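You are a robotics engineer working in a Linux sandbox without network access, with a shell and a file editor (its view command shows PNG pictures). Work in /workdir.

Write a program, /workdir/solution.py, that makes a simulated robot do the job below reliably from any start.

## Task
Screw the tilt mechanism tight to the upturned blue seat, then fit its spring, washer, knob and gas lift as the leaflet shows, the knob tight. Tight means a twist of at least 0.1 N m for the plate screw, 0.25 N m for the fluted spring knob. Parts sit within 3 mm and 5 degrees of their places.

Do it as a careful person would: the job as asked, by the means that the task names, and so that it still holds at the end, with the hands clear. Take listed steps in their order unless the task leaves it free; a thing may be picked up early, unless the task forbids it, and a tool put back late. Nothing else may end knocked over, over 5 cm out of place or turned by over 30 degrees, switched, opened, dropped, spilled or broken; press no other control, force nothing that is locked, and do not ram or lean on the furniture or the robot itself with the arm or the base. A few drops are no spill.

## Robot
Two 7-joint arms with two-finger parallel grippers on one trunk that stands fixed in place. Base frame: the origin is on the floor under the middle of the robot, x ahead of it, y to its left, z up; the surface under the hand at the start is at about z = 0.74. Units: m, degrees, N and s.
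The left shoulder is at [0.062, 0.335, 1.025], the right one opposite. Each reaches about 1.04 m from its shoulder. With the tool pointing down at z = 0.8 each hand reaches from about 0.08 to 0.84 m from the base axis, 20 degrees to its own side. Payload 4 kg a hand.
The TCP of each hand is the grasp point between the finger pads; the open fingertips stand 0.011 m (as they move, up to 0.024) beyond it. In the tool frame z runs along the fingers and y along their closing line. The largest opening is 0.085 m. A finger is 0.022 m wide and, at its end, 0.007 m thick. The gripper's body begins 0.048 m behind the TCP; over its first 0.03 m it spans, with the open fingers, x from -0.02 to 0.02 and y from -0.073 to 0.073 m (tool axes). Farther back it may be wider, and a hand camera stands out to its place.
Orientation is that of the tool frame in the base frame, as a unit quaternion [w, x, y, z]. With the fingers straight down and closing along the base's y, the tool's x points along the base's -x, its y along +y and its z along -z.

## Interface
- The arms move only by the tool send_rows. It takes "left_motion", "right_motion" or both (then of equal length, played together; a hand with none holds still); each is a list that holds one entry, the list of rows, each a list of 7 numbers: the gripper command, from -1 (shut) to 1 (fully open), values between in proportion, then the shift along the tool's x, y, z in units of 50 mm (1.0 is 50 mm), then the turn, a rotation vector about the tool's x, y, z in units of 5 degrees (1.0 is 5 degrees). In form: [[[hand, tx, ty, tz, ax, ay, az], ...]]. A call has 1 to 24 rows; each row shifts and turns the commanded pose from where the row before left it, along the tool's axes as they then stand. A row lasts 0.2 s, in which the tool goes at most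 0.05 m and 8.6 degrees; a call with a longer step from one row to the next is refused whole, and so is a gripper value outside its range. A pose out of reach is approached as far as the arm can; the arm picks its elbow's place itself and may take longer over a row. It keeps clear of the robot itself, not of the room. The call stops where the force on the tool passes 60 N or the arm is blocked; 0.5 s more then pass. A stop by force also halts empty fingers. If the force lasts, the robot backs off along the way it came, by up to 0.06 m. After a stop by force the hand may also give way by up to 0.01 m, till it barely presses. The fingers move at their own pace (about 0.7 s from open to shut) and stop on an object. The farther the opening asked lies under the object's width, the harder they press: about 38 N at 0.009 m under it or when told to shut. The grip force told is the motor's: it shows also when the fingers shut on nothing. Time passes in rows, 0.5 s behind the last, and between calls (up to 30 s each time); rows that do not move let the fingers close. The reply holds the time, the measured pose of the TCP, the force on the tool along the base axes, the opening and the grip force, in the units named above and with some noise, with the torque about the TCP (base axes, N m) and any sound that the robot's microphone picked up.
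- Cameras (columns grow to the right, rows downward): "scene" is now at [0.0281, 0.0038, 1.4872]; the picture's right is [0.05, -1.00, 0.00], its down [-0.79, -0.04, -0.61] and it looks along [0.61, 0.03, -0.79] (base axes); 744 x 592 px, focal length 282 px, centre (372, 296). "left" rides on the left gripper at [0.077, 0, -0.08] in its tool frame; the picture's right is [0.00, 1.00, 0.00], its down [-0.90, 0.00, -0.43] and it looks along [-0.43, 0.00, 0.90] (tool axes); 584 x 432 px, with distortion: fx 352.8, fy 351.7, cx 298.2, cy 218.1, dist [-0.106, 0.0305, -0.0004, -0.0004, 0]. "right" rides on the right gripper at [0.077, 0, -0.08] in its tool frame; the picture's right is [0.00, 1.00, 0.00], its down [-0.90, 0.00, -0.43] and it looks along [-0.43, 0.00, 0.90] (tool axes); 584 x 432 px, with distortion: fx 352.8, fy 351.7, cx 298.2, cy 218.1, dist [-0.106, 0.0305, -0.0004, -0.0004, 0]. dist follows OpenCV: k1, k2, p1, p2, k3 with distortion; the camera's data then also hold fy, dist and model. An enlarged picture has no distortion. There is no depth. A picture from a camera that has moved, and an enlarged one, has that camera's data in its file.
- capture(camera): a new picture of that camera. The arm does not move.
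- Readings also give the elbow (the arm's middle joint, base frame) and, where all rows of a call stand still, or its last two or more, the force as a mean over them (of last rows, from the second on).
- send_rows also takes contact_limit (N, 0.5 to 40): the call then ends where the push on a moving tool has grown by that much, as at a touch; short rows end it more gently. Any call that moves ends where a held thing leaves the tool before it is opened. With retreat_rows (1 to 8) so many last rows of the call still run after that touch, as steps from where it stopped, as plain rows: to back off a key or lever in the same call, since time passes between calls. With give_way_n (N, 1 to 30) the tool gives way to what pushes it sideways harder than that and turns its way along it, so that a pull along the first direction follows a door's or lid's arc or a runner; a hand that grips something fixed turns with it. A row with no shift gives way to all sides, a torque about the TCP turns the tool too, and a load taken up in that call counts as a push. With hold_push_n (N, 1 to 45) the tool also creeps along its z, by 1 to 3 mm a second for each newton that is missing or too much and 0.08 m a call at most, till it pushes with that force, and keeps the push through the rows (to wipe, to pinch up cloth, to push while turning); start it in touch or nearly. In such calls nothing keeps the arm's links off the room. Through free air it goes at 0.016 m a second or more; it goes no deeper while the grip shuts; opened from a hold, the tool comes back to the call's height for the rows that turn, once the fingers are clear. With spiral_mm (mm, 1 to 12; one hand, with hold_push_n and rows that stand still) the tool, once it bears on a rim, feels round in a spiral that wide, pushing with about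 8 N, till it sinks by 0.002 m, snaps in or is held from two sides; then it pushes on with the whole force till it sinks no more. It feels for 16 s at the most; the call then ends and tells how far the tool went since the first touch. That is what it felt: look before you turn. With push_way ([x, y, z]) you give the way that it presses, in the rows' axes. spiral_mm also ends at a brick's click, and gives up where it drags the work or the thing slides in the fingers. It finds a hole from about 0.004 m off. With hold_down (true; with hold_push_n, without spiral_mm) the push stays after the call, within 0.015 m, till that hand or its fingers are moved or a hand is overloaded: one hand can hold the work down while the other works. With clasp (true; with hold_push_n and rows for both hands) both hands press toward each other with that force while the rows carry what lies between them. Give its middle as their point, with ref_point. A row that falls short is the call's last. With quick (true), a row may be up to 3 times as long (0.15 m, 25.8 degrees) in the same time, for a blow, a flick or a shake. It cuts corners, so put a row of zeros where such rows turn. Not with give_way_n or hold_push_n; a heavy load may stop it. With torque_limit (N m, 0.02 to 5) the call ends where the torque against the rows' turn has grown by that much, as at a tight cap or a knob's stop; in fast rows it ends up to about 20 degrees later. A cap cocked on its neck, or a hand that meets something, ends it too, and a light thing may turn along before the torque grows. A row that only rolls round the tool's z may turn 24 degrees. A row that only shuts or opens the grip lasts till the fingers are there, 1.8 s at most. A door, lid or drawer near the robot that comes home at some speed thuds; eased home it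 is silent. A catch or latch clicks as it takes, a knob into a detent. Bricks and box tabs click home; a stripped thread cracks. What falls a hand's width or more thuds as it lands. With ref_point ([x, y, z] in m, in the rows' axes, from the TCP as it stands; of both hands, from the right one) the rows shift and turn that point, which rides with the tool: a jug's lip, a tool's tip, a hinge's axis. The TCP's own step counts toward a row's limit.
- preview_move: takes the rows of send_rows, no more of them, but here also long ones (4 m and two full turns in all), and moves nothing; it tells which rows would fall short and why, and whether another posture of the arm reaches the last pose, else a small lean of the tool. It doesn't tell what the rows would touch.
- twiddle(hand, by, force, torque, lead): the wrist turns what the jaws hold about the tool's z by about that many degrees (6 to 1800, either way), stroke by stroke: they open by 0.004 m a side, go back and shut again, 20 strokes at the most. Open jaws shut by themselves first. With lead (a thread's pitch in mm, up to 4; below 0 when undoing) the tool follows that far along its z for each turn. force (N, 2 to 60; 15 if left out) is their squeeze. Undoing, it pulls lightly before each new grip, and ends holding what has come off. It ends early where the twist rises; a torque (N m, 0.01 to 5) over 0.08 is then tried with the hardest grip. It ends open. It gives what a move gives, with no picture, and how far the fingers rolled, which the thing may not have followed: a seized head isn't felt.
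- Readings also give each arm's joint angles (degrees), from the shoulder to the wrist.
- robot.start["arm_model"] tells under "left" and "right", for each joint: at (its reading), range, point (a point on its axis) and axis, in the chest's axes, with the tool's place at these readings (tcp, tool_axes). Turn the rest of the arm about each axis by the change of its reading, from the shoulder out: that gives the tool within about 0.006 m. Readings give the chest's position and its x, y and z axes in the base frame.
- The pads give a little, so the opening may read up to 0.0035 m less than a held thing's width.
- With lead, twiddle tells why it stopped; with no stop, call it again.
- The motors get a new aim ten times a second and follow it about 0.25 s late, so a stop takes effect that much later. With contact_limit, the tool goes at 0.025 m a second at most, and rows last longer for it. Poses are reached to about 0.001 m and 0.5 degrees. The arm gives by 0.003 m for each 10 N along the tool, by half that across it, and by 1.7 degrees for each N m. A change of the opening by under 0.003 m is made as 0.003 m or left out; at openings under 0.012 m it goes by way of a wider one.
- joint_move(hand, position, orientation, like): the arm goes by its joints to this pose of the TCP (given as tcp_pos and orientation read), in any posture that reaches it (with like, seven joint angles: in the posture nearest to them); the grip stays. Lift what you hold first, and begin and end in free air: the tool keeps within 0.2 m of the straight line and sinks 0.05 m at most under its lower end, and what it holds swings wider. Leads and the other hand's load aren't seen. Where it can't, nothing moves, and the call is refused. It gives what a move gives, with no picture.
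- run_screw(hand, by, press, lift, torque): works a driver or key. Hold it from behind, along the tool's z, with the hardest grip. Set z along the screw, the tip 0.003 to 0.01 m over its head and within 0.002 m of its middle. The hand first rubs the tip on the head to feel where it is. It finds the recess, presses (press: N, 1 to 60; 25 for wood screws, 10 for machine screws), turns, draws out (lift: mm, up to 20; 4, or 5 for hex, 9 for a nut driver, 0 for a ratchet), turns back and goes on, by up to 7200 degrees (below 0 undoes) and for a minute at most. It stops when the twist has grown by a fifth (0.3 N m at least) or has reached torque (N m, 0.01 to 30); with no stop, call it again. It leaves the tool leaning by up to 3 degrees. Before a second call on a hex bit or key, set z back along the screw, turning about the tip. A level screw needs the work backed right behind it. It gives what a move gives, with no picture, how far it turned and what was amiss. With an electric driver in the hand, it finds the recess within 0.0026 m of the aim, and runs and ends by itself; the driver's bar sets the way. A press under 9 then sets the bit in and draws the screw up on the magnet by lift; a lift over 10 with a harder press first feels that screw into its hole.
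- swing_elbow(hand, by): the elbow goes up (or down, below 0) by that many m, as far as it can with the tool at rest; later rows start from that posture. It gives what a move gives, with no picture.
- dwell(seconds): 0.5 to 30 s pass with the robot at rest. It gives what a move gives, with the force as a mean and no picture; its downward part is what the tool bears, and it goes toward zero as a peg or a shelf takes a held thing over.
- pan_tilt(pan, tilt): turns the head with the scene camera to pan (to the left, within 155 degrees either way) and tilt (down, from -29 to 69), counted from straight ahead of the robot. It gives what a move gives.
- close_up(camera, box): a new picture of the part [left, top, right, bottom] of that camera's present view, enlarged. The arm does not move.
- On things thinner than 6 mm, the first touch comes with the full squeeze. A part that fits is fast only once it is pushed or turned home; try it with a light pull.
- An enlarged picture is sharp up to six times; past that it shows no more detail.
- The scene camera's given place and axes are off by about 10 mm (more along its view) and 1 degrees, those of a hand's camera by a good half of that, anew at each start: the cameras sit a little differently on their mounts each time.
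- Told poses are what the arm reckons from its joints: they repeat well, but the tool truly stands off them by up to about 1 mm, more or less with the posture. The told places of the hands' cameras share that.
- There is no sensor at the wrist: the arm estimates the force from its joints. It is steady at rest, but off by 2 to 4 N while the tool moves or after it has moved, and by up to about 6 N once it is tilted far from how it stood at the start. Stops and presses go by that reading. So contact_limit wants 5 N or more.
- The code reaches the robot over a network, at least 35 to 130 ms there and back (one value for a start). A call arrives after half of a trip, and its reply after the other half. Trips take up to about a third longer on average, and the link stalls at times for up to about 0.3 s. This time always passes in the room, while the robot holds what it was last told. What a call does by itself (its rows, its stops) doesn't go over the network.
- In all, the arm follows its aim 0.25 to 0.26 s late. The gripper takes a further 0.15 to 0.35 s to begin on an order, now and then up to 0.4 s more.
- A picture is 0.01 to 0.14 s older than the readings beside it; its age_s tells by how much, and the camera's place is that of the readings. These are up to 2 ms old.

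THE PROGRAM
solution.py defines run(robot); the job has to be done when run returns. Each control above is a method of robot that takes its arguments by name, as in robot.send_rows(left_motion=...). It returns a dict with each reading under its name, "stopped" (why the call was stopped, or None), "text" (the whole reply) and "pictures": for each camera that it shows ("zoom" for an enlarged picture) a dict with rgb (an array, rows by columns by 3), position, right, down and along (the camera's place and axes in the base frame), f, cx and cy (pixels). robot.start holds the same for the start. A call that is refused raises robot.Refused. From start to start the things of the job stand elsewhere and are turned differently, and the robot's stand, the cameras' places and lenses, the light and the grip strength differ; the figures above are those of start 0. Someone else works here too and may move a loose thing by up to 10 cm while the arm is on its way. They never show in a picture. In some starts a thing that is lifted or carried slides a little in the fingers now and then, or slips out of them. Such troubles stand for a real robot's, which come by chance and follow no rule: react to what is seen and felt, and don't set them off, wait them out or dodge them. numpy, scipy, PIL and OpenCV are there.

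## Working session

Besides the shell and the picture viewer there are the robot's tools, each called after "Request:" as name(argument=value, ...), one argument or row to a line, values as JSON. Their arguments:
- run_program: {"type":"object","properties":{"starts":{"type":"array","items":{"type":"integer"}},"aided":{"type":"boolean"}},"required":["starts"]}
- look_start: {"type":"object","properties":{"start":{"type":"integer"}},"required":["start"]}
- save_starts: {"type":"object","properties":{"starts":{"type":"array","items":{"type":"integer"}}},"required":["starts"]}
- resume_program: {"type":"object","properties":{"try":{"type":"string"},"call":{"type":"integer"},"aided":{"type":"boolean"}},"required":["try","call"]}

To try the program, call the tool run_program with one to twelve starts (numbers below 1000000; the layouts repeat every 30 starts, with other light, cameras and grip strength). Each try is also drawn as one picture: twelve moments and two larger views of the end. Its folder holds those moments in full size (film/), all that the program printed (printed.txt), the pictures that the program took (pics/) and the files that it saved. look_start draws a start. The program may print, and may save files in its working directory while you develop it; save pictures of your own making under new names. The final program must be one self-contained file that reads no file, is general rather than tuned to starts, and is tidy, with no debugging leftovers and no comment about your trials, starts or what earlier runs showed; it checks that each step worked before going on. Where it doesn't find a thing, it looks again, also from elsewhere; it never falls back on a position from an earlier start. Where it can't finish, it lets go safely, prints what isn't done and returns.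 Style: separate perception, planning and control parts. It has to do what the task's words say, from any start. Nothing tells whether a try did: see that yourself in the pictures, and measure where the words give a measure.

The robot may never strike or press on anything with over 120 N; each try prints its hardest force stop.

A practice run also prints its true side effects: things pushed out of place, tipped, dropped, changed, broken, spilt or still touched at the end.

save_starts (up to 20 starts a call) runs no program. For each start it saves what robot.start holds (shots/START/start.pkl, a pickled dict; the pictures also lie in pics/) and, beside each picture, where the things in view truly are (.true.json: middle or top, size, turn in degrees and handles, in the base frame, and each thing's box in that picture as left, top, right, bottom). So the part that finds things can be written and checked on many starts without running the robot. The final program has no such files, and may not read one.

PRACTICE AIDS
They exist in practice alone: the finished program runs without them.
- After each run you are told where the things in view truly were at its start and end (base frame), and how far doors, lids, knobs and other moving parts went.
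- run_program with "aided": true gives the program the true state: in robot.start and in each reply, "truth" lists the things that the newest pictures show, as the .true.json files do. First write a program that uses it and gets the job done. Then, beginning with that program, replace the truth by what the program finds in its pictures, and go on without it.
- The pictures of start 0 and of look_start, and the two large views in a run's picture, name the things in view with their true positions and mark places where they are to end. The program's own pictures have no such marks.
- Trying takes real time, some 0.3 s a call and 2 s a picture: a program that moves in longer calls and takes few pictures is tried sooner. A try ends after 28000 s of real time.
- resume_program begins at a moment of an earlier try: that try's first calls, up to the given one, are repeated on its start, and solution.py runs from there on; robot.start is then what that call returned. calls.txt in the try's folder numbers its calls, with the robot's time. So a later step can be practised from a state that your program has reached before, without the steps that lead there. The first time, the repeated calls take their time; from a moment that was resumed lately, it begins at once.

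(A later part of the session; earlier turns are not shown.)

```bash
cd /workdir && cat src/e_worker.py
```

```text
class Worker:
    """An arm that knows the world: it travels, looks at things, takes them and puts them down."""

    HOPS = [radius * MM * heading(a) for radius, step in ((0, 360), (1.7, 60), (3.2, 30))
            for a in range(0, 360, step)]

    def __init__(self, arm, world):
        self.arm, self.world = arm, world
        self.reach = Reach(arm.kinematics)
        self.load = self.grip = self.held = self.source = None
        self.parked, self.best_sight = False, 0.0

    @property
    def obstacles(self):
        return self.world.obstacles(self.load)

    @property
    def cloud(self):
        return laden_cloud(self.arm.opening, self.load and self.load.kind, self.held)

    @property
    def tall_load(self):
        return self.holding and self.load.kind in HOLDERS

    @property
    def holding(self):
        """Whether the opening fits the load; the square driver may also be held across its corners."""
        if self.load is None:
            return False
        width = self.grip.width * (1.18 if self.load.kind in (DRIVER, FALLEN_DRIVER) else 1.0)
        return 0.92 * self.grip.width - 4.2 * MM < self.arm.opening < 1.08 * width + 4.2 * MM

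    @property
    def slid(self):
        """Whether a tall load has to be taken anew, as it does not sit as it should."""
        return self.tall_load and (self.grip is not STANDING_GRIPS[self.load.kind]
                                   or norm((self.grip.tool @ self.held).p) > 0.015)

    def check_hold(self):
        if self.load and not self.holding:
            raise Failure(f"the {self.load.kind.name} has left the fingers")

    # ---- Travelling ----

    def travel(self, goal, then=()):
        """Goes round all obstacles to the goal, in a posture that suits the poses to follow."""
        self.check_hold()
        self.parked = False
        if self._go(goal, then):
            return
        for height, poses in itertools.product((1.19, 1.11)[not self.tall_load:], (then, then[:1], ())):
            high = self.reach.transit(goal, height)
            for route in routes(self.obstacles, self.cloud, high, goal):
                postures = self.reach.postures_for([high, *route, *poses], self.arm.posture)
                if postures:
                    self._rise(height)
                    if self._swing(high, postures) and self._go(goal, (), strict=False):
                        return
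        raise Failure(f"the {self.arm.side} arm finds no way")

    def _go(self, goal, then, strict=True):
        arm, pace = self.arm, 0.6 if self.load else 0.85
        for route in routes(self.obstacles, self.cloud, arm.pose, goal):
            easy = not strict or self.reach.follows(arm.posture, [arm.pose, *route, *then])
            if easy and arm.can_follow(route) and (not then or arm.can_follow([*route, *then])):
                for leg in (route[:1], route[1:-1], route[-1:]):
                    if any(np.array(arm.pose.gap(leg[-1])) > (MM, 0.5)):
                        arm.move(*leg, pace=pace)
                return True
        return False

    def _rise(self, height):
        pose = self.arm.pose
        goals = [self.reach.transit(pose, height), Pose(level(pose.p, height), pose.R)]
        if not self.tall_load:
            goals.append(self.reach.transit(straightened(pose), height))
        if pose.p[2] > height - 0.02 or any(self._go(goal, (), strict=False) for goal in goals):
            return
        for _ in range(3):
            pose = self.arm.pose
            self.arm.send(self.arm.rows([Pose(level(pose.p, height), pose.R)], 0.5), contact_limit=20)
        if self.arm.pose.p[2] < 1.03:
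            raise Failure(f"the {self.arm.side} arm cannot rise")

    def _swing(self, pose, postures):
        """Takes up one of the postures, in small steps if need be; tells whether it did."""
        if any(self.arm.swing_to(pose, posture) for posture in postures):
            return True
        for posture in postures:
            halts = self.reach.halts(self.arm.posture[0], posture)
            if (self._clear([self.arm.pose, *(halt for halt, _ in halts)], 0.028)
                    and all(self.arm.swing_to(*halt) for halt in halts)):
                return True
        return False

    def _clear(self, poses, gap):
        obstacles, cloud = self.obstacles, self.cloud
        return all(room(obstacles, cloud, pose) > gap for pose in between(poses, 0.01, 8))

    def onward(self, plan):
        """The poses on the way from taking a thing to leaving it, if one posture serves for all."""
        cloud = laden_cloud(plan.grip.width, plan.thing.kind, plan.grip.tool.inverse())
        start, goal = plan.take.shifted(0.02 * UP), plan.leave.shifted(plan.rise * UP)
        for route in routes(self.world.obstacles(plan.thing), cloud, start, goal):
            if self.reach.postures_for([self.reach.transit(start), plan.take, *route, plan.leave]):
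                return [*route, plan.leave]
        return []

    def spread(self, opening):
        """Sets the empty jaws, rising first where they lack the room for it."""
        pose, before = self.arm.pose, self.arm.opening
        if abs(opening - before) < 3 * MM:
            return
        clouds = [laden_cloud(width) for width in np.linspace(before, opening, 5)[1:]]
        for rise in np.arange(0, 0.3, 0.02) if opening > before else [0]:
            if all(room(self.obstacles, cloud, pose.shifted(rise * UP)) > 0.012 for cloud in clouds):
                break
        if rise:
            self.travel(pose.shifted(rise * UP))
        self.arm.jaws(opening)

    def park(self):
        """Goes out of the other arm's way; a tall load stays upright."""
        if not self.parked:
            side = np.sign(self.arm.kinematics.shoulder[1])
            self.travel(Pose([0.64, 0.52 * side, 1.16], tool_axes(-10 * side, 45)) if self.tall_load
                        else Pose([0.40, 0.47 * side, 1.14], tool_axes(180, -10)))
            self.parked = True

    # ---- Looking ----

    def survey(self, point, distance, offsets, shots, pitches=(-25, -10, -40, 5), subject=None):
        """Views from a few stands round a point; shots lists the (point, half) to take at each."""
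        if not self.load:
            self.spread(WIDEST)
        screens, size = self.world.obstacles(self.load, subject), 0.025 if subject else 0.01
        poses = self.reach.stands(self.obstacles, screens, self.cloud, self.arm.mount, point, size,
                                  distance, offsets, pitches)
        self.travel(poses[0], poses[1:])
        return self._shoot(poses, shots)

    def _shoot(self, poses, shots):
        views = []
        for pose in poses:
            if not self._clear([self.arm.pose, pose], 3 * MM):
                self.travel(pose)
            elif self.arm.pose.gap(pose)[0] > 2 * MM:
                self.arm.move(pose, pace=0.6)
            views += [self.arm.look(*shot) for shot in shots]
        return views

    def _glimpses(self, point, radius, tool):
        carried = joined(*finger_shapes(self.arm.opening), self._burden)
        points = point + np.array(circle(radius, 1.5 * MM, 6))
        return self.reach.glimpses(self.obstacles, self.cloud, self.arm.mount, carried, points, tool)

    @property
    def _burden(self):
        return moved(grown(self.load.kind.shape, MM), self.held)

    def glimpse(self, point, radius, tool, then=()):
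        """Two views of a place from near a tool pose, with the fingers and their load left out."""
        poses = self._glimpses(point, radius, tool)
        self.travel([*poses, tool][0], [*poses[1:], tool, *then])
        views = self._shoot(poses, [(point, radius + 0.022)])
        return [view.without(moved(self._burden, pose)) for view, pose in zip(views, poses)]

    def side_for(self, foot, mouth, radius):
        """The tool pose that has the load's foot at a place, from a side that shows the mouth."""
        rise = (mouth[2] + 0.016 - foot[2]) * UP

        def direct(tool):
            return any(self.reach.follows(self.arm.posture, [self.arm.pose, *route, tool])
                       for route in routes(self.obstacles, self.cloud, self.arm.pose, tool.shifted(rise)))

        return plan_turn(self.reach, self.obstacles, self.grip, turned_round(Pose(foot)), rise[2] + 0.012,
                         [lambda tool: self._glimpses(mouth, radius, tool.shifted(rise)), direct])

    def check_load(self):
        """Looks how the load now sits in the fingers; a dim sight of the driver's bit changes nothing."""
        self.check_hold()
        kind, tool = self.load.kind, self.arm.pose
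        pose, pinch = tool @ self.held, tool(self.grip.pinch)
        middle = level([0, 0], min(self.grip.pivot[2], kind.length) / 2)
        view = self.arm.look(pose(middle), middle[2] + kind.width / 2 + 0.008 + 0.04 * self.tall_load)
        guess = pose, pose.inverse()(pinch) if self.tall_load else self.grip.pivot
        pose, merit = find_sunk(view, kind, pose) if kind is GAS_LIFT else find_held(view, kind, *guess)
        if self.tall_load:
            other, other_merit = find_slid(view, kind, *guess)
            if other_merit > merit + 0.1:
                pose, merit = other, other_merit
        if kind is DRIVER and view.shows(pose(-0.003 * UP)):
            exact, seen = find_bit([view, self.arm.look(pose.p, 0.025)], pose, pose.inverse()(pinch))
            self.best_sight = max(self.best_sight, seen)
            if seen < 0.8 * self.best_sight and norm(pose.p - guess[0].p) < 0.008:
                return
            pose = exact if seen > 0.35 else pose
        if merit > 0.2:
            self.held = tool.inverse() @ pose

    # ---- Taking and leaving ----

    def take(self, thing, grip, tool):
        """Closes in from where the hand stands, and grips."""
        arm = self.arm
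        thing.sure = False
        thing.failed.append(grip)
        self.grip = grip
        arm.jaws(grip.opening)
        way = tool.p - arm.pose.p
        if norm(way) > 0.03:
            arm.move(tool.shifted(-0.025 * unit(way)), pace=0.4)
        arm.move(tool.shifted(-0.012 * unit(way)), pace=0.3, within=0.5 * MM)
        if arm.feel(tool.p - arm.pose.p, 9, 0.02) and arm.pose.gap(tool)[0] > 3 * MM:
            raise Failure(f"something is in the way of the fingers at the {thing.kind.name}")
        arm.jaws(max(grip.width - 0.014, 0))
        self.load, self.source, self.best_sight = thing, arm.pose, 0.0
        self.held = Pose(arm.pose.inverse()(tool.p) * [1, 0, 1]) @ grip.tool.inverse()
        if not self.holding:
            raise Failure(f"the {thing.kind.name} was missed")

    def tool_for(self, foot):
        """The tool pose near the present one that has the load upright with its foot there."""
        return Pose(foot, (self.arm.pose @ self.held).levelled().R) @ self.held.inverse()

    @property
    def foot(self):
        return (self.arm.pose @ self.held).p

    def lower(self, z, speed=0.012):
        """Lowers the load's foot to a height, or till it rests; returns the height reached.

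        A tall load that binds on its way down a hole is pushed on more firmly.
        """
        for limit, share in ((5.0, 1.0), (6.0, 0.5), (16.0, 0.7)):
            way = (z - self.foot[2]) * UP
            if limit > 10 and not (self.tall_load and -0.07 < way[2] < -0.01):
                break
            if way[2] > -MM or not self.arm.feel(way, limit, share * speed):
                break
        self.check_hold()
        return self.foot[2]

    def insert(self, mouth, depth, enough, hops, speed=0.008):
        """Taps for a way in round the mouth; tells whether the foot went in far enough.

        A tall load is also tried at the angles by which it may have swung between the jaws.
        """
        clear, tapped = mouth[2] + 2.5 * MM, mouth[2] - min(depth, 0.008)
        attempts = [(hop, self.held) for hop in hops]
        if self.tall_load and len(hops) > 1:
            attempts[1:1] = [(hops[0], self.held.turned(turn(Y, sign * degrees), self.grip.pinch))
                             for degrees in (2, 4, 6, 8) for sign in (1, -1)]
        for hop, held in attempts:
            self.held = held
            if self.foot[2] < clear - MM:
                self.arm.shift((clear - self.foot[2]) * UP, pace=0.2)
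            self.arm.move(self.tool_for(level(mouth + hop, clear)), pace=0.25, within=0.6 * MM)
            self.arm.feel((tapped - self.foot[2]) * UP, 5.0, 0.004)
            if self.foot[2] > mouth[2] + 1.2 * MM:
                self.arm.feel((tapped - self.foot[2]) * UP, 5.0, 0.004)
            if self.foot[2] < mouth[2] - 0.005 and self.lower(mouth[2] - depth, speed) < mouth[2] - enough:
                return True
            clear = np.clip(self.foot[2] + 2.0 * MM, clear, mouth[2] + 0.006)
        self.arm.shift((mouth[2] + 0.012 - self.foot[2]) * UP, pace=0.2)
        return False

    def clear_depth(self, mouth, least, most):
        """How deep under the mouth the load's foot may go before the hand meets anything."""
        cloud, tool = laden_cloud(self.grip.opening), self.tool_for(mouth)
        depths = np.arange(least, most + 0.25 * MM, 0.5 * MM)
        blocked = [room(self.obstacles, cloud, tool.shifted(-z * UP)) < 1.6 * MM for z in depths[1:]]
        return depths[(blocked + [True]).index(True)]

    def reseat(self, screw, foot, rise):
        """Centres a screw's head over its foot between the jaws, and draws it up by a rise, if any."""
        grip = Grip([0, 0, 23.9 if rise else 21.6], tool_axes(0, 0), 3.0, 11, play=17)
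        poses = [Pose(foot, turn(UP, bearing(screw.pose.p - foot) + a))
                 for a in (90, -90, 65, -65, 115, -115, 0, 180)]
        tool = plan_turn(self.reach, self.world.obstacles(screw), grip, poses, 0.035)
        self.spread(grip.opening)
        self.travel(tool.shifted(0.03 * UP), [tool])
        self.grip = grip
        self.arm.move(tool.shifted(0.008 * UP), pace=0.3, within=0.5 * MM)
        self.arm.feel(tool.p - self.arm.pose.p, 7, 0.005)
        self.arm.jaws(0 if rise else grip.width + 2.5 * MM)
        if rise:
            self.arm.feel(rise * UP, 7, 0.004)
        self.release()

    def drive(self, head):
        """Presses the driver's bit into a screw's head; tells whether the clutch has clicked."""
        arm = self.arm
        self.travel(self.tool_for(head + 0.012 * UP))
        arm.move(self.tool_for(head + 0.003 * UP), pace=0.25, within=0.5 * MM)
        arm.feel(-0.007 * UP, 5, 0.006)
        heights, clicked = [self.foot[2]], False
        while not clicked and (len(heights) < 4 or heights[-4] - heights[-1] > 0.6 * MM):
            clicked = "click" in arm.press(15, 2)["text"]
            heights.append(self.foot[2])
        eased = arm.pose.turned(turn(UP, 4), self.foot).shifted(0.006 * UP)
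        clicked |= "click" in arm.send(arm.rows([eased], 0.2))["text"]
        arm.shift(0.02 * UP, pace=0.2, within=0.012)
        return clicked

    def wind(self, grip, stroke, travel):
        """Turns the knob stroke by stroke, following it down; tells whether it came to a firm stop."""
        arm, turned, stops = self.arm, 0.0, 0
        self.spread(grip.opening)
        self.travel(stroke[0].shifted(0.04 * UP), stroke)
        self.grip = grip
        while stops < 2 and turned < (travel / KNOB_PITCH + 2) * 360:
            poses = [tool.shifted(-min(turned / 360 * KNOB_PITCH, travel) * UP) for tool in stroke]
            arm.move(poses[0], pace=0.4, within=MM)
            if abs(arm.jaws(grip.width - 0.009) - grip.width) > 0.006:
                break
            stopped = arm.send(arm.rows(poses[1:], 0.15 if stops else 0.7), torque_limit=0.5)["stopped"]
            gained = max(-twist(poses[0], arm.pose), 0) if stopped else 30 * (len(poses) - 1)
            turned += gained
            stops = (stops + 1 if gained < 25 else 1) if stopped else 0
            arm.jaws(grip.opening)
            arm.move(*poses[int(gained // 30)::-1], pace=1.0)
        self.release()
        return stops == 2

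    def release(self):
        """Opens the jaws and draws the hand off."""
        load, tall = self.load, self.grip in STANDING_GRIPS.values()
        if load:
            load.pose, tall = self.arm.pose @ self.held, load.kind in HOLDERS
            if tall and not self.holding:
                load.lost_at, load.pose = load.middle, load.home
        self.load = None
        self.arm.jaws(self.grip.opening)
        away = -0.07 * unit(level(self.arm.pose.axis, 0)) + 0.02 * UP if tall else 0.035 * UP
        self.arm.shift(away, pace=0.35, within=5 * MM)

    def set_down(self, tool, marks=None):
        """Carries the load to a tool pose, lowers it till it rests, and lets go.

        With marks, points of the load, it is lifted and lowered till they are in their places.
        """
        goal = tool @ self.held
        self.travel(tool.shifted(0.012 * UP), [tool])
        for rise in [0.012] if marks is None else [0.004] * 8:
            self.arm.move(tool.shifted(rise * UP), pace=0.3, within=0.4 * MM)
            self.lower(goal.p[2] - 0.003, 1.5 * rise)
            if marks is not None:
                misses = ((self.arm.pose @ self.held)(marks) - goal(marks)) * [1, 1, 0]
                if norm(misses).max() < 0.5 * MM:
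                    break
                tool = tool.shifted(-0.5 * misses.mean(0))
        self.release()

    def slide(self, goal, pivot):
        """Slides the load to the goal while it turns about one of its points, and lets go."""
        start = self.arm.pose @ self.held @ Pose(pivot)
        end = Pose(level(goal(pivot), start.p[2]), goal.R)
        tool = start.inverse() @ self.arm.pose
        self.arm.move(*(pose @ tool for pose in list(between([start, end], 0.01, 3))[1:]),
                      pace=0.15, within=0.5 * MM, contact_limit=20)
        self.release()

    def put_back(self):
        """Stands the driver or the gas lift in its holder."""
        thing = self.load
        depth, bore = HOLDERS[thing.kind], HOLDER_BORES[thing.kind]
        tool = thing.home @ self.held.inverse()
        views = self.glimpse(thing.home.p + depth * UP, bore + 0.008, tool.shifted((depth + 0.021) * UP), [tool])
        home, merit = find_holder(views, thing.kind, thing.home)
        if merit > 0.5:
            thing.home = home
        self.check_load()
        tool = thing.home @ self.held.inverse()
        self.travel(tool.shifted((depth + 0.015) * UP), [tool])
        if not self.insert(thing.home.p + depth * UP, depth + 0.003, depth - 0.009, self.HOPS):
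            raise Failure(f"the {thing.kind.name} does not go back into its holder")
        self.release()
        thing.pose = thing.home

    def let_go(self):
        """Lowers whatever is held till it rests, and draws the hand off."""
        if self.holding:
            tool = self.arm.pose
            if self.foot[2] > 0.95:
                over_source = Pose(level(self.source.p, tool.p[2]), tool.R)
                self.arm.send(self.arm.rows([over_source], 0.5), contact_limit=15)
            self.lower(TABLE, 0.025)
        if self.load or self.grip and room(self.world.obstacles(), self.cloud, self.arm.pose) < 0.01:
            self.release()

    def recover(self):
        """After a mishap: a tall thing stays in the hand, any other goes back where it lay."""
        try:
            if self.holding:
                self.arm.shift(0.02 * UP, pace=0.3, within=5 * MM)
            if self.holding and not self.tall_load:
                self.set_down(self.source)
        except Failure as failure:
            print(f"While drawing back: {failure}.")
        if not self.tall_load:
            self.let_go()
```

```bash
cd /workdir && cat src/f_job.py | head -340
```

```text
# ======================================================================================
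# The job
# ======================================================================================

BOARD_TOP, SEAT_TOP = TABLE + 0.009, TABLE + 0.055
# The scores by colour that call for a closer look at once, and for want of anything better.
LIKELY, POSSIBLE = {SCREW: 0.7, SPRING: 0.7, WASHER: 0.6, KNOB: 0.7}, 0.35
# For each kind, the least evidence of edges that convinces.
CONVINCING = {SCREW: 0.25, SPRING: 0.45, WASHER: 0.55, KNOB: 0.48}
# Heights in the mechanism's frame at which the feet of the parts come to rest on the stud.
ON_STUD = {SPRING: 0.028, WASHER: 0.0695, KNOB: 0.0835}
SCREW_LOOSE, SCREW_TIGHT, KNOB_TIGHT, LIFT_HOME = -0.012, -0.017, 0.076, 0.028
# A fit that breaks down on a bad picture is a mishap like any other.
MISHAPS = (Failure, ArithmeticError, LookupError, ValueError)


class Job:
    """The steps of the leaflet, each of which checks its own result."""

    def __init__(self, robot):
        self.link, self.world = Link(robot), World()
        self.workers = {side: Worker(Arm(self.link, side, robot.start["arm_model"][side]), self.world)
                        for side in ("left", "right")}
        self.reaches = {side: worker.reach for side, worker in self.workers.items()}
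        self.seat = self.mechanism = self.board = self.driver = self.lift = None
        self.tray = self.bare_seat = None
        self.screws, self.driven, self.tight, self.last_seen = {}, set(), set(), {}
        self.vain_searches = collections.Counter()

    def use(self, side):
        """That arm's worker, with the other arm out of the way."""
        for other, worker in self.workers.items():
            if other != side:
                worker.park()
        return self.workers[side]

    def nearest(self, point):
        def effort(worker):
            return norm(point - worker.arm.kinematics.shoulder) + 0.1 * worker.parked + worker.holding
        return self.use(min(self.workers.values(), key=effort).arm.side)

    def try_survey(self, point, *arguments, **options):
        """Views of a point by the nearer arm; none if it cannot look there."""
        worker = self.nearest(point)
        try:
            return worker.survey(point, *arguments, **options)
        except Failure:
            return []

    def insist(self, step, *arguments, times=5):
        """Does a step, and does it again after each mishap."""
        for left in reversed(range(times)):
            try:
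                return step(*arguments)
            except MISHAPS as failure:
                print(f"Mishap: {failure}.")
                if self.mechanism and self.mechanism.fitted:
                    self.mechanism.sure = False
                for worker in self.workers.values():
                    worker.recover()
                if not left:
                    raise

    # ---- Getting to know the table ----

    def get_ready(self):
        for worker in self.workers.values():
            calibrated = worker.arm.calibrate()
            worker.arm.jaws(WIDEST)
            worker.park()
            if not (calibrated or worker.arm.calibrate()):
                raise Failure(f"the {worker.arm.side} camera does not show the fingers")

    def look_round(self):
        view = self.link.overview(np.array(lattice((0.42, 0.95), (-0.6, 0.68), (TABLE, 1.0))))
        self.world.things.clear()

        def spot(kind, centre, half_y, yaws=(0,)):
            places = grid(centre, 0.24, half_y, 0.006)
            pose, score = likely_poses([view], kind, places, [turn(UP, yaw) for yaw in yaws])[0]
            if score < 0.35:
                raise Failure(f"the {kind.name} is not to be seen")
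            return self.world.add(kind, pose)

        self.seat = spot(SEAT, np.array([0.68, 0.05, SEAT_TOP]), 0.4)
        left, right = (level(self.seat.pose.p + side * 0.4 * Y, BOARD_TOP) for side in (1, -1))
        self.mechanism = spot(MECHANISM, left, 0.24, range(-30, 31, 10))
        self.lift = spot(GAS_LIFT, left, 0.24)
        self.board = spot(PARTS_BOARD, right, 0.24, (-8, 0, 8))
        self.driver = spot(DRIVER, right - 0.003 * UP, 0.24)

    def locate(self, side, thing, distance, yaw, outline=None, **options):
        """Finds one of the large things from above or in front, and again if it was far off."""
        kind, worker = thing.kind, self.use(side)
        for half, enough in ((0.07, 0.56), (0.07, 0.52), (0.13, 0.48), (0.07, 0.42)):
            views = worker.survey(thing.middle, distance, [(0.05, 0.02), (-0.05, 0.02)], [()],
                                  subject=thing, **options)
            pose, merit = find_level(views, kind, thing.pose, half, yaw, outline)
            if merit > 0.42:
                shift, thing.pose = norm(pose.p - thing.pose.p), pose
                if shift < 0.05 and merit > enough:
                    thing.sure = True
                    return
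            else:
                distance += 0.04
        raise Failure(f"the {kind.name} was not found")

    def locate_standing(self, side, thing):
        """Finds the driver or the gas lift upright; till then it counts as lost."""
        if thing.lost_at is None:
            thing.lost_at = thing.middle
        self.locate(side, thing, 0.28, 10 * (thing.kind is not GAS_LIFT),
                    above(thing.kind, HOLDERS[thing.kind] + 0.002), pitches=(40, 30, 20))
        thing.lost_at = None
        if thing.pose.p[2] < SEAT_TOP:
            thing.home = thing.pose
            self.world.surround(thing)

    def map_table(self):
        rough = self.seat.pose.p
        self.locate("left", self.seat, 0.35, 10)
        for thing in self.world.things[1:]:
            thing.pose = thing.pose.shifted(self.seat.pose.p - rough)
        self.locate_standing("left", self.lift)
        self.locate("left", self.mechanism, 0.33, 20)
        self.locate_standing("right", self.driver)
        self.locate("right", self.board, 0.3, 15)
        self.world.surround(self.seat)
        self.world.surround(self.mechanism)
        self.tray = self.mechanism.pose

    # ---- The small parts ----

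    def loose(self, kind):
        return [thing for thing in self.world.all(kind) if not thing.fitted]

    def examine(self, kind, point, way=1):
        """Looks closely for a small thing near a point and notes it in the world."""
        offsets = way * (0.04 + kind.radius) * np.array([[1, -0.2], [0, 1], [-1, -0.2]])
        for share in (1.0, 0.6, 0.3):
            views = self.try_survey(point, 0.13 + 2.5 * kind.radius, share * offsets,
                                    [(point, kind.radius + 0.018)])
            if views:
                break
        else:
            return
        views = [view.without(self.world.screens(decoys=False)) for view in views]
        find = functools.partial(find_round, views, kind, ground=self.world.ground,
                                 holes=self.board.pose(RACK_HOLES) if kind is SCREW else ())
        pose, merit = find(point)
        if np.abs(pose(kind.middle) - point).max() > 0.006:
            pose, merit = max((pose, merit), find(pose(kind.middle)), key=lambda result: result[1])
        known = [norm(pose(kind.middle) - thing.middle) for thing in self.world.all(kind)]
        enough = CONVINCING[kind] * (0.85 if self.vain_searches[kind] else 1.0)
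        if merit > enough and min(known, default=1.0) > 0.005:
            self.world.add(kind, pose).sure = True

    def scan(self, stand, kinds):
        """What may be small things round a place: (score, kind, middle) for each."""
        stand = level(stand, min(self.world.ground(stand), SEAT_TOP))
        tiles = [(stand + offset, 0.056) for offset in lattice((-0.045, 0.045), (-0.06, 0.06), [0])]
        views = self.try_survey(stand + 0.02 * UP, 0.23, [(0, 0.015)], tiles)
        if not views:
            return []
        views = [view.without(self.world.screens()) for view in views]
        places = grid(stand, 0.09, 0.12, 0.003)
        places[..., 2] = self.world.ground(places)
        return [(score, kind, pose(kind.middle)) for kind in kinds for pose, score in likely_poses(
            views, kind, places - (kind is SCREW) * 0.007 * UP, [np.eye(3)], 3 * LOOSE_PARTS[kind])]

    def search(self, wanted, near, farthest):
        """Scans the table outward from a point till all that is wanted has been found."""
        stands = grid(near, 0.42, 1.1, 0.14).reshape(-1, 3)
        local = self.seat.pose.inverse()(stands)
        stands = stands[(np.abs(local[:, 0] + 0.04) < 0.2) & (np.abs(local[:, 1] + 0.05) < 0.6)]
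        sightings, tried = [], {kind: [] for kind in wanted}

        def missing():
            return [kind for kind, count in wanted.items() if len(self.loose(kind)) < count]

        def follow_up(thoroughly):
            for score, kind, point in sorted(sightings, key=lambda s: (-s[1].radius, -s[0])):
                others = joined(*(t.shape for t in self.world.things if t.kind in LOOSE_PARTS))
                if (score > (POSSIBLE if thoroughly else LIKELY[kind])
                        and kind in missing() and distance(others, point) > 0.004
                        and all(norm(point - other) > 0.008 for other in tried[kind])):
                    tried[kind].append(point)
                    self.examine(kind, point)

        for stand in sorted(stands[norm(stands - near) < farthest], key=lambda s: norm(s - near)):
            if missing():
                sightings += self.scan(stand, missing())
                follow_up(False)
        follow_up(True)

    def at_hand(self, kind):
        """The loose things of a kind, looked for anew where they may have moved."""
        for thing in self.loose(kind):
            if not thing.sure:
                self.world.things.remove(thing)
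                self.last_seen[kind], before = thing.middle, self.loose(kind)
                self.examine(kind, level(thing.middle, self.world.ground(thing.middle) + kind.width / 2),
                             (-1) ** len(thing.failed))
                if self.loose(kind) == before:
                    self.search({kind: len(before) + 1}, self.last_seen[kind], 0.22)
                for found in self.loose(kind)[len(before):]:
                    found.failed, found.moves = thing.failed, thing.moves
        if not self.loose(kind) and self.vain_searches[kind] < 2:
            self.search({kind: 1}, self.last_seen.get(kind, self.board.pose.p), 1.2)
        if not self.loose(kind):
            self.vain_searches[kind] += 1
            raise Failure(f"no {kind.name} was found")
        return self.loose(kind)

    def pick(self, plan):
        """Takes a small thing as planned, after a last look whether it is still there."""
        worker, thing = self.use(plan.side), plan.thing
        worker.spread(max(plan.grip.opening, 0.04))
        worker.travel(plan.take.shifted(0.035 * UP), [plan.take, *worker.onward(plan)])
        view = worker.arm.look(thing.middle, thing.kind.radius + 0.015)
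        pose, merit = find_near([view], thing.kind.outline, thing.pose, [3, 3, 0.5], 0.8)
        if None not in thing.failed and (merit < 0.2 or norm(pose.p - thing.pose.p) > 3.5 * MM):
            thing.sure = False
            thing.failed.append(None)
            raise Failure(f"the {thing.kind.name} is not where it was")
        worker.take(thing, plan.grip, plan.take)
        worker.arm.shift(0.02 * UP, pace=0.25)
        return worker

    def fetch(self, kind, goal, rise):
        """Has one of the arms hold a thing ready for the goal; returns its worker and its plan."""
        for _ in range(8):
            things = self.at_hand(kind) if kind in LOOSE_PARTS else [self.find_fallen(kind)]
            in_the_way = [thing for thing in things if norm(thing.middle - goal.p) < 0.035]
            plan, final = plan_fitting(self.reaches, self.world, in_the_way or things, goal, rise)
            if plan is None:
                for thing in things:
                    thing.sure = False
                    thing.failed.append(None)
                raise Failure(f"no way was found to take the {kind.name}")
            if plan.thing not in things:
                if not plan.thing.sure:
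                    self.at_hand(plan.thing.kind)
                    continue
                for crowded in self.world.neighbours(plan.thing):
                    crowded.sure = False
            worker = self.pick(plan)
            if final:
                return worker, plan
            worker.set_down(plan.leave)
            plan.thing.failed.clear()
            plan.thing.moves += 1
        raise Failure(f"the {kind.name} does not come to lie well")

    def fit_into(self, worker, tool, mouth, radius, find, depth, enough):
        """Brings the load's foot into, or over, something of the mechanism whose mouth is given."""
        tool = self.mechanism.pose.inverse() @ tool
        for hops in (worker.HOPS[:1], worker.HOPS[:7], worker.HOPS[:7], worker.HOPS):
            self.track()
            self.use(worker.arm.side)
            mechanism = self.mechanism.pose
            hover = (mechanism @ tool).shifted((mouth[2] + 0.014 - (tool @ worker.held).p[2]) * UP)
            views = worker.glimpse(mechanism(mouth), radius, hover, [mechanism @ tool])
            pose, merit = find(views, mechanism)
            if merit > 0.45:
                self.note_shift(pose.p - mechanism.p)
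            elif len(hops) == 1:
                self.mechanism.sure = False
                continue
            target = (pose if merit > 0.35 else mechanism)(mouth)
            worker.check_load()
            goal = worker.tool_for(target - enough * UP)
            if worker.slid or room(worker.obstacles, laden_cloud(worker.grip.width), goal) < 0:
                raise Failure(f"the {worker.load.kind.name} has turned in the fingers")
            worker.travel(worker.tool_for(target + 0.012 * UP), [goal])
            if worker.insert(target, worker.clear_depth(target, enough + 1.5 * MM, depth), enough, hops):
                return
            self.mechanism.sure &= len(hops) == 1
        raise Failure(f"the {worker.load.kind.name} does not go in")

    # ---- The mechanism ----

    def over_holes(self, thing):
        """Views from straight over the two near holes of the seat or the mechanism."""
        worker = self.use("right" if self.workers["left"].load is self.lift else "left")
        return [view.without(joined(*(grown(screw.shape, 4 * MM) for screw in self.screws.values())))
                for hole in thing.pose(HOLES[2:])
                for view in worker.survey(hole, 0.17, [(0, 0)], [(hole, 0.03)], (-25, -35, -15), thing)]

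    def measure(self, thing, *outlines):
        """Measures the seat or the mechanism closely; returns the views."""
        views = self.over_holes(thing)
        pose, merit = find_flat(views, thing.pose, *outlines)
        thing.sure = merit > 0.4
        if not thing.sure:
            raise Failure(f"the {thing.kind.name} is not where it was")
        thing.pose = pose
        return views

    def note_shift(self, offset):
        """Takes note that some part of the work was seen off its place."""
        if norm(offset[:2]) > 3.5 * MM:
            self.world.shift_work(Pose(level(offset, 0)))
            self.mechanism.sure = False

    def track(self):
        """Measures the work anew if it may have slid; only two screws tie the mechanism to the seat."""
        mechanism = self.mechanism
        if mechanism.sure:
            return
        pose, merit = find_flat(self.over_holes(mechanism), mechanism.pose, plate_edges)
        if merit < 0.55:
            views = self.nearest(mechanism.middle).survey(
                mechanism.middle, 0.33, [(0.05, 0.02), (-0.05, 0.02)], [()], subject=mechanism)
            pose, merit = find_level(views, MECHANISM, mechanism.pose, 0.11, 15, by_colour=False)
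        if len(self.screws) < 2 and (merit < 0.42 or norm(pose(HOLES) - mechanism.pose(HOLES)).max() > 0.004):
            mechanism.fitted = False
            raise Failure("the mechanism has slid")
        if merit < 0.35:
            raise Failure("the seat is not where it was")
        self.world.shift_work(pose @ mechanism.pose.inverse())
        mechanism.sure = True

    def carry_mechanism(self, goal):
        """Lifts the mechanism to the goal; it is slid if a screw stands in it or it is hard to reach."""
        mechanism = self.mechanism
        level_way = abs(goal.p[2] - mechanism.pose.p[2]) < 0.01
        side, grip = plan_carry(self.reaches, self.world.obstacles(),
                                MECHANISM_GRIPS + SOCKET_GRIPS * int(level_way), mechanism.pose, goal)
        worker = self.use(side)
        take, leave = mechanism.pose @ grip.tool, goal @ grip.tool
        worker.travel(take.shifted(0.09 * UP), [take, leave.shifted(0.03 * UP), leave])
        _, merit = find_near([worker.arm.look()], MECHANISM.outline, mechanism.pose, [4, 4, 0], 1.2)
        if merit < 0.3:
            mechanism.sure = False
            raise Failure("the tilt mechanism is not where it was")
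        worker.take(mechanism, grip, take)
        if self.screws or grip in SOCKET_GRIPS:
```

```bash
cd /workdir && cat src/f_job.py | tail -n +341
```

```text
            worker.slide(goal, HOLES[min(self.screws, default=0)])
        else:
            worker.arm.shift(0.012 * UP, pace=0.15, within=5 * MM)
            worker.set_down(goal @ worker.held.inverse(), HOLES)
        mechanism.pose = Pose(level(mechanism.pose.p, goal.p[2]), turn(UP, mechanism.pose.yaw))

    def seat_under(self, views):
        """Finds the seat with the mechanism on it; tells whether that could be done."""
        pose = self.bare_seat and find_weave(*self.bare_seat, views, self.mechanism.pose)
        self.seat.pose, self.seat.sure = pose or self.seat.pose, bool(pose)
        return self.seat.sure

    def mount_mechanism(self):
        """Sets the mechanism on the seat, again and again till its holes lie over the seat's."""
        mechanism, seat, aim = self.mechanism, self.seat, Pose()
        if not mechanism.sure:
            mechanism.pose = Pose(level(mechanism.pose.p, max(BOARD_TOP, height_at(
                seat.shape, mechanism.pose.p))), turn(UP, mechanism.pose.yaw))
            self.locate("left", mechanism, 0.33, 40)
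        for tolerance in (0.8, 0.8, 0.9, 1.0, 1.0, 1.1, 1.2, 1.3, 1.3):
            on_seat = mechanism.pose.p[2] > SEAT_TOP - 0.01
            if not on_seat:
                if not seat.sure:
                    self.locate("left", seat, 0.35, 10)
                self.bare_seat = self.measure(seat, insert_edges), seat.pose
            views = self.measure(mechanism, plate_edges, all_hole_edges)
            if on_seat and not self.seat_under(views):
                far_off = norm(mechanism.pose(HOLES) - seat.pose(HOLES)).max() > 0.02
                self.carry_mechanism(seat.pose if self.screws or far_off else self.tray)
                continue
            miss = seat.pose.inverse() @ mechanism.pose
            worst = norm(miss(HOLES) - HOLES).max()
            if worst < tolerance * MM:
                mechanism.fitted = seat.fitted = True
                return
            if worst < 3 * MM:
                aim = aim @ Pose().toward(miss.inverse(), 0.5)
            self.carry_mechanism(seat.pose @ aim)
        raise Failure("the mechanism's holes do not meet the seat's")

    # ---- The tall things: the driver and the gas lift ----

    def find_fallen(self, kind):
        """Looks from high up round the place where a tall thing was lost, and then closely."""
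        thing, tried = self.world.all(kind)[0], []
        near = thing.lost_at if thing.pose is thing.home else thing.middle
        thing.pose = thing.home
        rotations = [lying(BODY, way).R for way in range(0, 180, 12)]
        for aside in (0, 0.25, -0.25, 0.5, -0.5):
            stand = np.array([self.seat.pose.p[0], np.clip(near[1] + aside, -0.55, 0.65), SEAT_TOP])
            views = [view.without(self.mechanism.shape)
                     for view in self.try_survey(stand, 0.38, [(0.05, 0.06), (-0.05, -0.04)], [()])]
            places = grid(stand, 0.22, 0.24, 0.008)
            places[..., 2] = self.world.ground(places) + kind.width / 2
            for rough, score in likely_poses(views, kind, places, rotations, 4, 6) if views else []:
                if score < POSSIBLE or any(norm(rough.p - other) < 0.02 for other in tried):
                    continue
                tried.append(rough.p)
                views = self.try_survey(rough.p, 0.3, [(0.07, 0.0), (0, 0.06), (-0.07, 0.0)], [()],
                                        subject=self.mechanism)
                pose, merit = find_lying(views, kind, rough.p, bearing(rough.axis)) if views else (None, 0)
                if merit > 0.48:
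                    thing.pose = pose
                    return thing
        thing.kind, thing.lost_at = UPRIGHT[kind], near
        raise Failure(f"the fallen {kind.name} was not found")

    def stand_up(self, side, thing):
        """Has a tall thing that has slid in the fingers, or out of them, stand in its holder again."""
        if thing.lost_at is not None and thing.kind in HOLDERS:
            try:
                self.locate_standing(side, thing)
            except Failure:
                thing.kind, thing.pose = FALLEN[thing.kind], thing.home
        if thing.kind not in HOLDERS:
            worker, plan = self.fetch(thing.kind, thing.home, 0.085)
            thing.kind, thing.lost_at = UPRIGHT[thing.kind], None
            thing.home = Pose(thing.home.p, (plan.leave @ plan.grip.tool.inverse()).R)
        for worker in self.workers.values():
            if worker.slid:
                self.use(worker.arm.side).put_back()

    def take_standing(self, side, thing, turns=(0,)):
        """Has an arm hold the driver or the gas lift, drawn out of its holder from the side."""
        worker, grip = self.use(side), STANDING_GRIPS[thing.kind]
        worker.check_hold()
        if worker.holding:
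            return worker
        self.locate_standing(side, thing)
        poses = [thing.pose @ Pose(R=turn(UP, a)) for a in turns]
        tool = plan_turn(worker.reach, self.world.obstacles(thing), grip, poses, 0.08)
        worker.spread(grip.opening)
        worker.travel(tool.shifted(-0.07 * unit(level(tool.axis, 0))), [tool, tool.shifted(0.1 * UP)])
        outline = above(thing.kind, 0.066)
        _, merit = find_near([worker.arm.look()], outline, thing.pose, [5, 5, 0.5], 1.5)
        if merit < 0.42:
            raise Failure(f"the {thing.kind.name} is not where it was")
        worker.take(thing, grip, tool)
        thing.home = Pose(thing.home.p, (tool @ grip.tool.inverse()).R)
        worker.arm.shift(0.08 * UP, pace=0.25, within=5 * MM)
        worker.check_load()
        if worker.slid:
            worker.lower(thing.pose.p[2] - 0.003)
            worker.release()
            thing.pose = tool @ grip.tool.inverse()
            raise Failure(f"the {thing.kind.name} has slid in the fingers")
        return worker

    # ---- The screws ----

    def over_screw(self, index, spread):
        head = self.mechanism.pose(HOLES[index] + 0.008 * UP)
        return self.nearest(head).survey(head, 0.15, [(spread, 0), (-spread, 0)], [(head, 0.027)],
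                                         subject=self.screws[index])

    def screw_height(self, views, index):
        """How high a screw's tip is over the seat (None if unseen) and how far its head is aside."""
        plate, merit = find_hole(views, self.mechanism.pose, HOLES[index], empty=False)
        if merit < 0.35:
            plate = self.mechanism.pose
            self.mechanism.sure &= len(self.screws) == len(HOLES)
        feet = [pose(HOLES[index] + SCREW_LOOSE * UP) for pose in (plate, self.mechanism.pose)]
        pose, merit = find_near(views, head_edges, Pose(feet[0]), [8, 8, 9], 0.9)
        askew = min(norm((pose.p - foot)[:2]) for foot in feet)
        if askew > 2.8 * MM or norm((pose.p - feet[1])[:2]) > 3.5 * MM:
            self.note_shift(plate.p - self.mechanism.pose.p)
        if merit < 0.5 or askew > 6 * MM:
            self.mechanism.sure = False
            return None, askew
        self.screws[index].pose = pose
        return pose.p[2] - plate.p[2], askew

    def screw_stands(self, index):
        """Whether the screw stands on its thread; one that is not in its hole is a loose part again."""
        screw, unseen = self.screws[index], 0
        for spread in (0.035, 0.025, 0.045, 0.035):
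            self.track()
            height, askew = self.screw_height(self.over_screw(index, spread), index)
            screw.fitted = height is not None and height < SCREW_LOOSE + 0.006
            unseen += not screw.fitted
            if unseen == 2:
                break
            if screw.fitted and self.mechanism.sure:
                sunk = index not in self.driven and height < SCREW_LOOSE - 0.003
                if askew < 2.8 * MM and not sunk:
                    break
                foot = self.mechanism.pose(HOLES[index] + (SCREW_TIGHT if sunk else height) * UP)
                self.nearest(foot).reseat(screw, foot, sunk * (SCREW_LOOSE - SCREW_TIGHT + MM))
        if not screw.fitted:
            self.screws.pop(index).sure = False
        return screw.fitted

    def place_screw(self, index):
        if not self.mechanism.fitted:
            self.mount_mechanism()
        self.track()
        if index not in self.screws:
            hole = HOLES[index]
            worker, plan = self.fetch(SCREW, Pose(self.mechanism.pose(hole - 0.006 * UP)), 0.024)
            bore = level(self.mechanism.pose.inverse()(self.seat.pose(hole)), PLATE_THICKNESS)
            self.fit_into(worker, plan.leave, bore, 0.005, functools.partial(find_hole, hole=hole),
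                          0.014, 0.0055)
            worker.release()
            self.screws[index], plan.thing.fitted = plan.thing, True
            plan.thing.pose = Pose(self.mechanism.pose(hole + SCREW_LOOSE * UP))
        if not self.screw_stands(index):
            raise Failure("the screw does not stand in its hole")

    def drive_screw(self, index):
        screw, clicked = self.screws[index], False
        for attempt, hop in enumerate([0 * UP] * 3 + Worker.HOPS[1:7]):
            self.stand_up("right", self.driver)
            if attempt in (2, 5) and not clicked:
                self.return_driver()
            self.track()
            worker = self.take_standing("right", self.driver)
            head = screw.pose(SCREW.length * UP)
            tool = worker.side_for(head, head, 0.008)
            hover = tool.shifted(0.016 * UP)
            height, _ = self.screw_height(worker.glimpse(head, 0.008, hover, [tool]), index)
            if height is None:
                if not self.screw_stands(index):
                    return
                height = screw.pose.p[2] - self.mechanism.pose.p[2]
                self.use("right").travel(hover, [tool])
            if clicked and height < SCREW_TIGHT + 2.2 * MM:
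                return self.tight.add(index)
            worker.check_load()
            if worker.slid:
                continue
            self.driven.add(index)
            clicked = worker.drive(screw.pose(SCREW.length * UP) + 0.7 * hop)
        raise Failure("the driver does not tighten the screw")

    def return_driver(self):
        self.stand_up("right", self.driver)
        if self.workers["right"].holding:
            self.use("right").put_back()
        self.locate_standing("right", self.driver)

    def fasten_mechanism(self):
        for _ in range(3):
            for index in (3, 0, 1, 2):
                if index not in self.screws:
                    self.insist(self.place_screw, index, times=8)
            for index in (0, 3, 1, 2):
                if index not in self.tight:
                    self.insist(self.drive_screw, index)
            if len(self.tight) == len(HOLES):
                return self.stow_driver()
            self.insist(self.return_driver)
        raise Failure("the screws do not stay in their holes")

    def stow_driver(self):
        """Puts the driver away; the work goes on even if a fallen one cannot be taken up."""
        try:
            self.insist(self.return_driver, times=4)
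        except MISHAPS:
            if self.workers["right"].holding:
                raise
            print("Not done: putting the driver back.")

    # ---- Spring, washer, knob and gas lift ----

    def proud(self, thing, foot):
        """By how much a part on the mechanism is seen to stand higher than it should."""
        kind, goal = thing.kind, Pose(self.mechanism.pose(foot))
        middle = goal(kind.middle)
        views = self.nearest(middle).survey(middle, 0.15 + 1.5 * kind.radius, [(0.05, 0), (-0.05, 0)],
                                            [(middle, kind.radius + 0.02)], (15, 30, 0, 40, -15), thing)
        pose, merit = find_near(views, kind.outline, goal, [7, 7, 12], 1.2)
        thing.sure = merit > 0.35
        thing.pose = pose if thing.sure else goal
        return pose.p[2] - goal.p[2] if thing.sure else np.inf

    def put_on_stud(self, kind):
        self.track()
        foot = level(STUD_TOP, ON_STUD[kind])
        depth = STUD_TOP[2] - foot[2]
        worker, plan = self.fetch(kind, Pose(self.mechanism.pose(foot)), depth + 0.014)
        self.fit_into(worker, plan.leave, STUD_TOP, 0.004, find_stud, depth + 0.004, depth - 0.005)
        worker.release()
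        if self.proud(plan.thing, foot) > 0.004:
            raise Failure(f"the {kind.name} has not gone down the stud")
        plan.thing.fitted = True

    def tighten_knob(self):
        self.track()
        knob = self.world.all(KNOB)[0]
        for _ in range(4):
            side, grip, stroke = plan_stroke(self.reaches, self.world.obstacles(knob), knob.pose.p)
            travel = knob.pose.p[2] - self.mechanism.pose.p[2] - KNOB_TIGHT
            firm = self.use(side).wind(grip, stroke, max(travel, 0))
            if self.proud(knob, level(STUD_TOP, KNOB_TIGHT)) < 2.5 * MM and firm:
                return
        raise Failure("the knob does not come tight")

    def fit_lift(self):
        self.stand_up("left", self.lift)
        self.track()
        worker = self.take_standing("left", self.lift, range(-45, 46, 15))
        foot = level(SOCKET_TOP, LIFT_HOME)
        tool = worker.side_for(self.mechanism.pose(foot), self.mechanism.pose(SOCKET_TOP), 0.016)
        self.fit_into(worker, tool, SOCKET_TOP, 0.016, find_socket, 0.033, 0.022)
        worker.arm.press(25, 2)
        worker.release()
        if self.proud(self.lift, foot) > 0.006:
            if not self.lift.sure:
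                self.lift.lost_at = self.lift.middle
            raise Failure("the gas lift has not gone home")
        self.lift.fitted = True

    def steps(self):
        insist = self.insist
        return [
            ("finding the parts", lambda: [insist(step, times=3) for step in (
                self.get_ready, self.look_round, self.map_table)]),
            ("putting the mechanism on the seat", lambda: insist(self.mount_mechanism)),
            ("finding the small parts", lambda: insist(self.search, LOOSE_PARTS, self.board.pose.p, 0.3)),
            ("screwing the mechanism tight", self.fasten_mechanism),
            ("fitting the spring", lambda: insist(self.put_on_stud, SPRING)),
            ("fitting the washer", lambda: insist(self.put_on_stud, WASHER)),
            ("fitting the knob", lambda: insist(self.put_on_stud, KNOB)),
            ("tightening the knob", lambda: insist(self.tighten_knob, times=3)),
            ("fitting the gas lift", lambda: insist(self.fit_lift))]

    def stand_clear(self):
        for worker in self.workers.values():
            actions = [worker.recover, worker.let_go, worker.park]
            if worker.tall_load:
                actions.insert(1, worker.put_back)
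            for action in actions:
                try:
                    action()
                except MISHAPS as failure:
                    print(f"While drawing back: {failure}.")


def run(robot):
    job = Job(robot)
    steps = job.steps()
    try:
        while steps:
            steps[0][1]()
            print(f"Done: {steps.pop(0)[0]}.")
    except MISHAPS as failure:
        print(f"Gave up: {failure}. Not done: {'; '.join(name for name, _ in steps)}.")
    finally:
        job.stand_clear()
```

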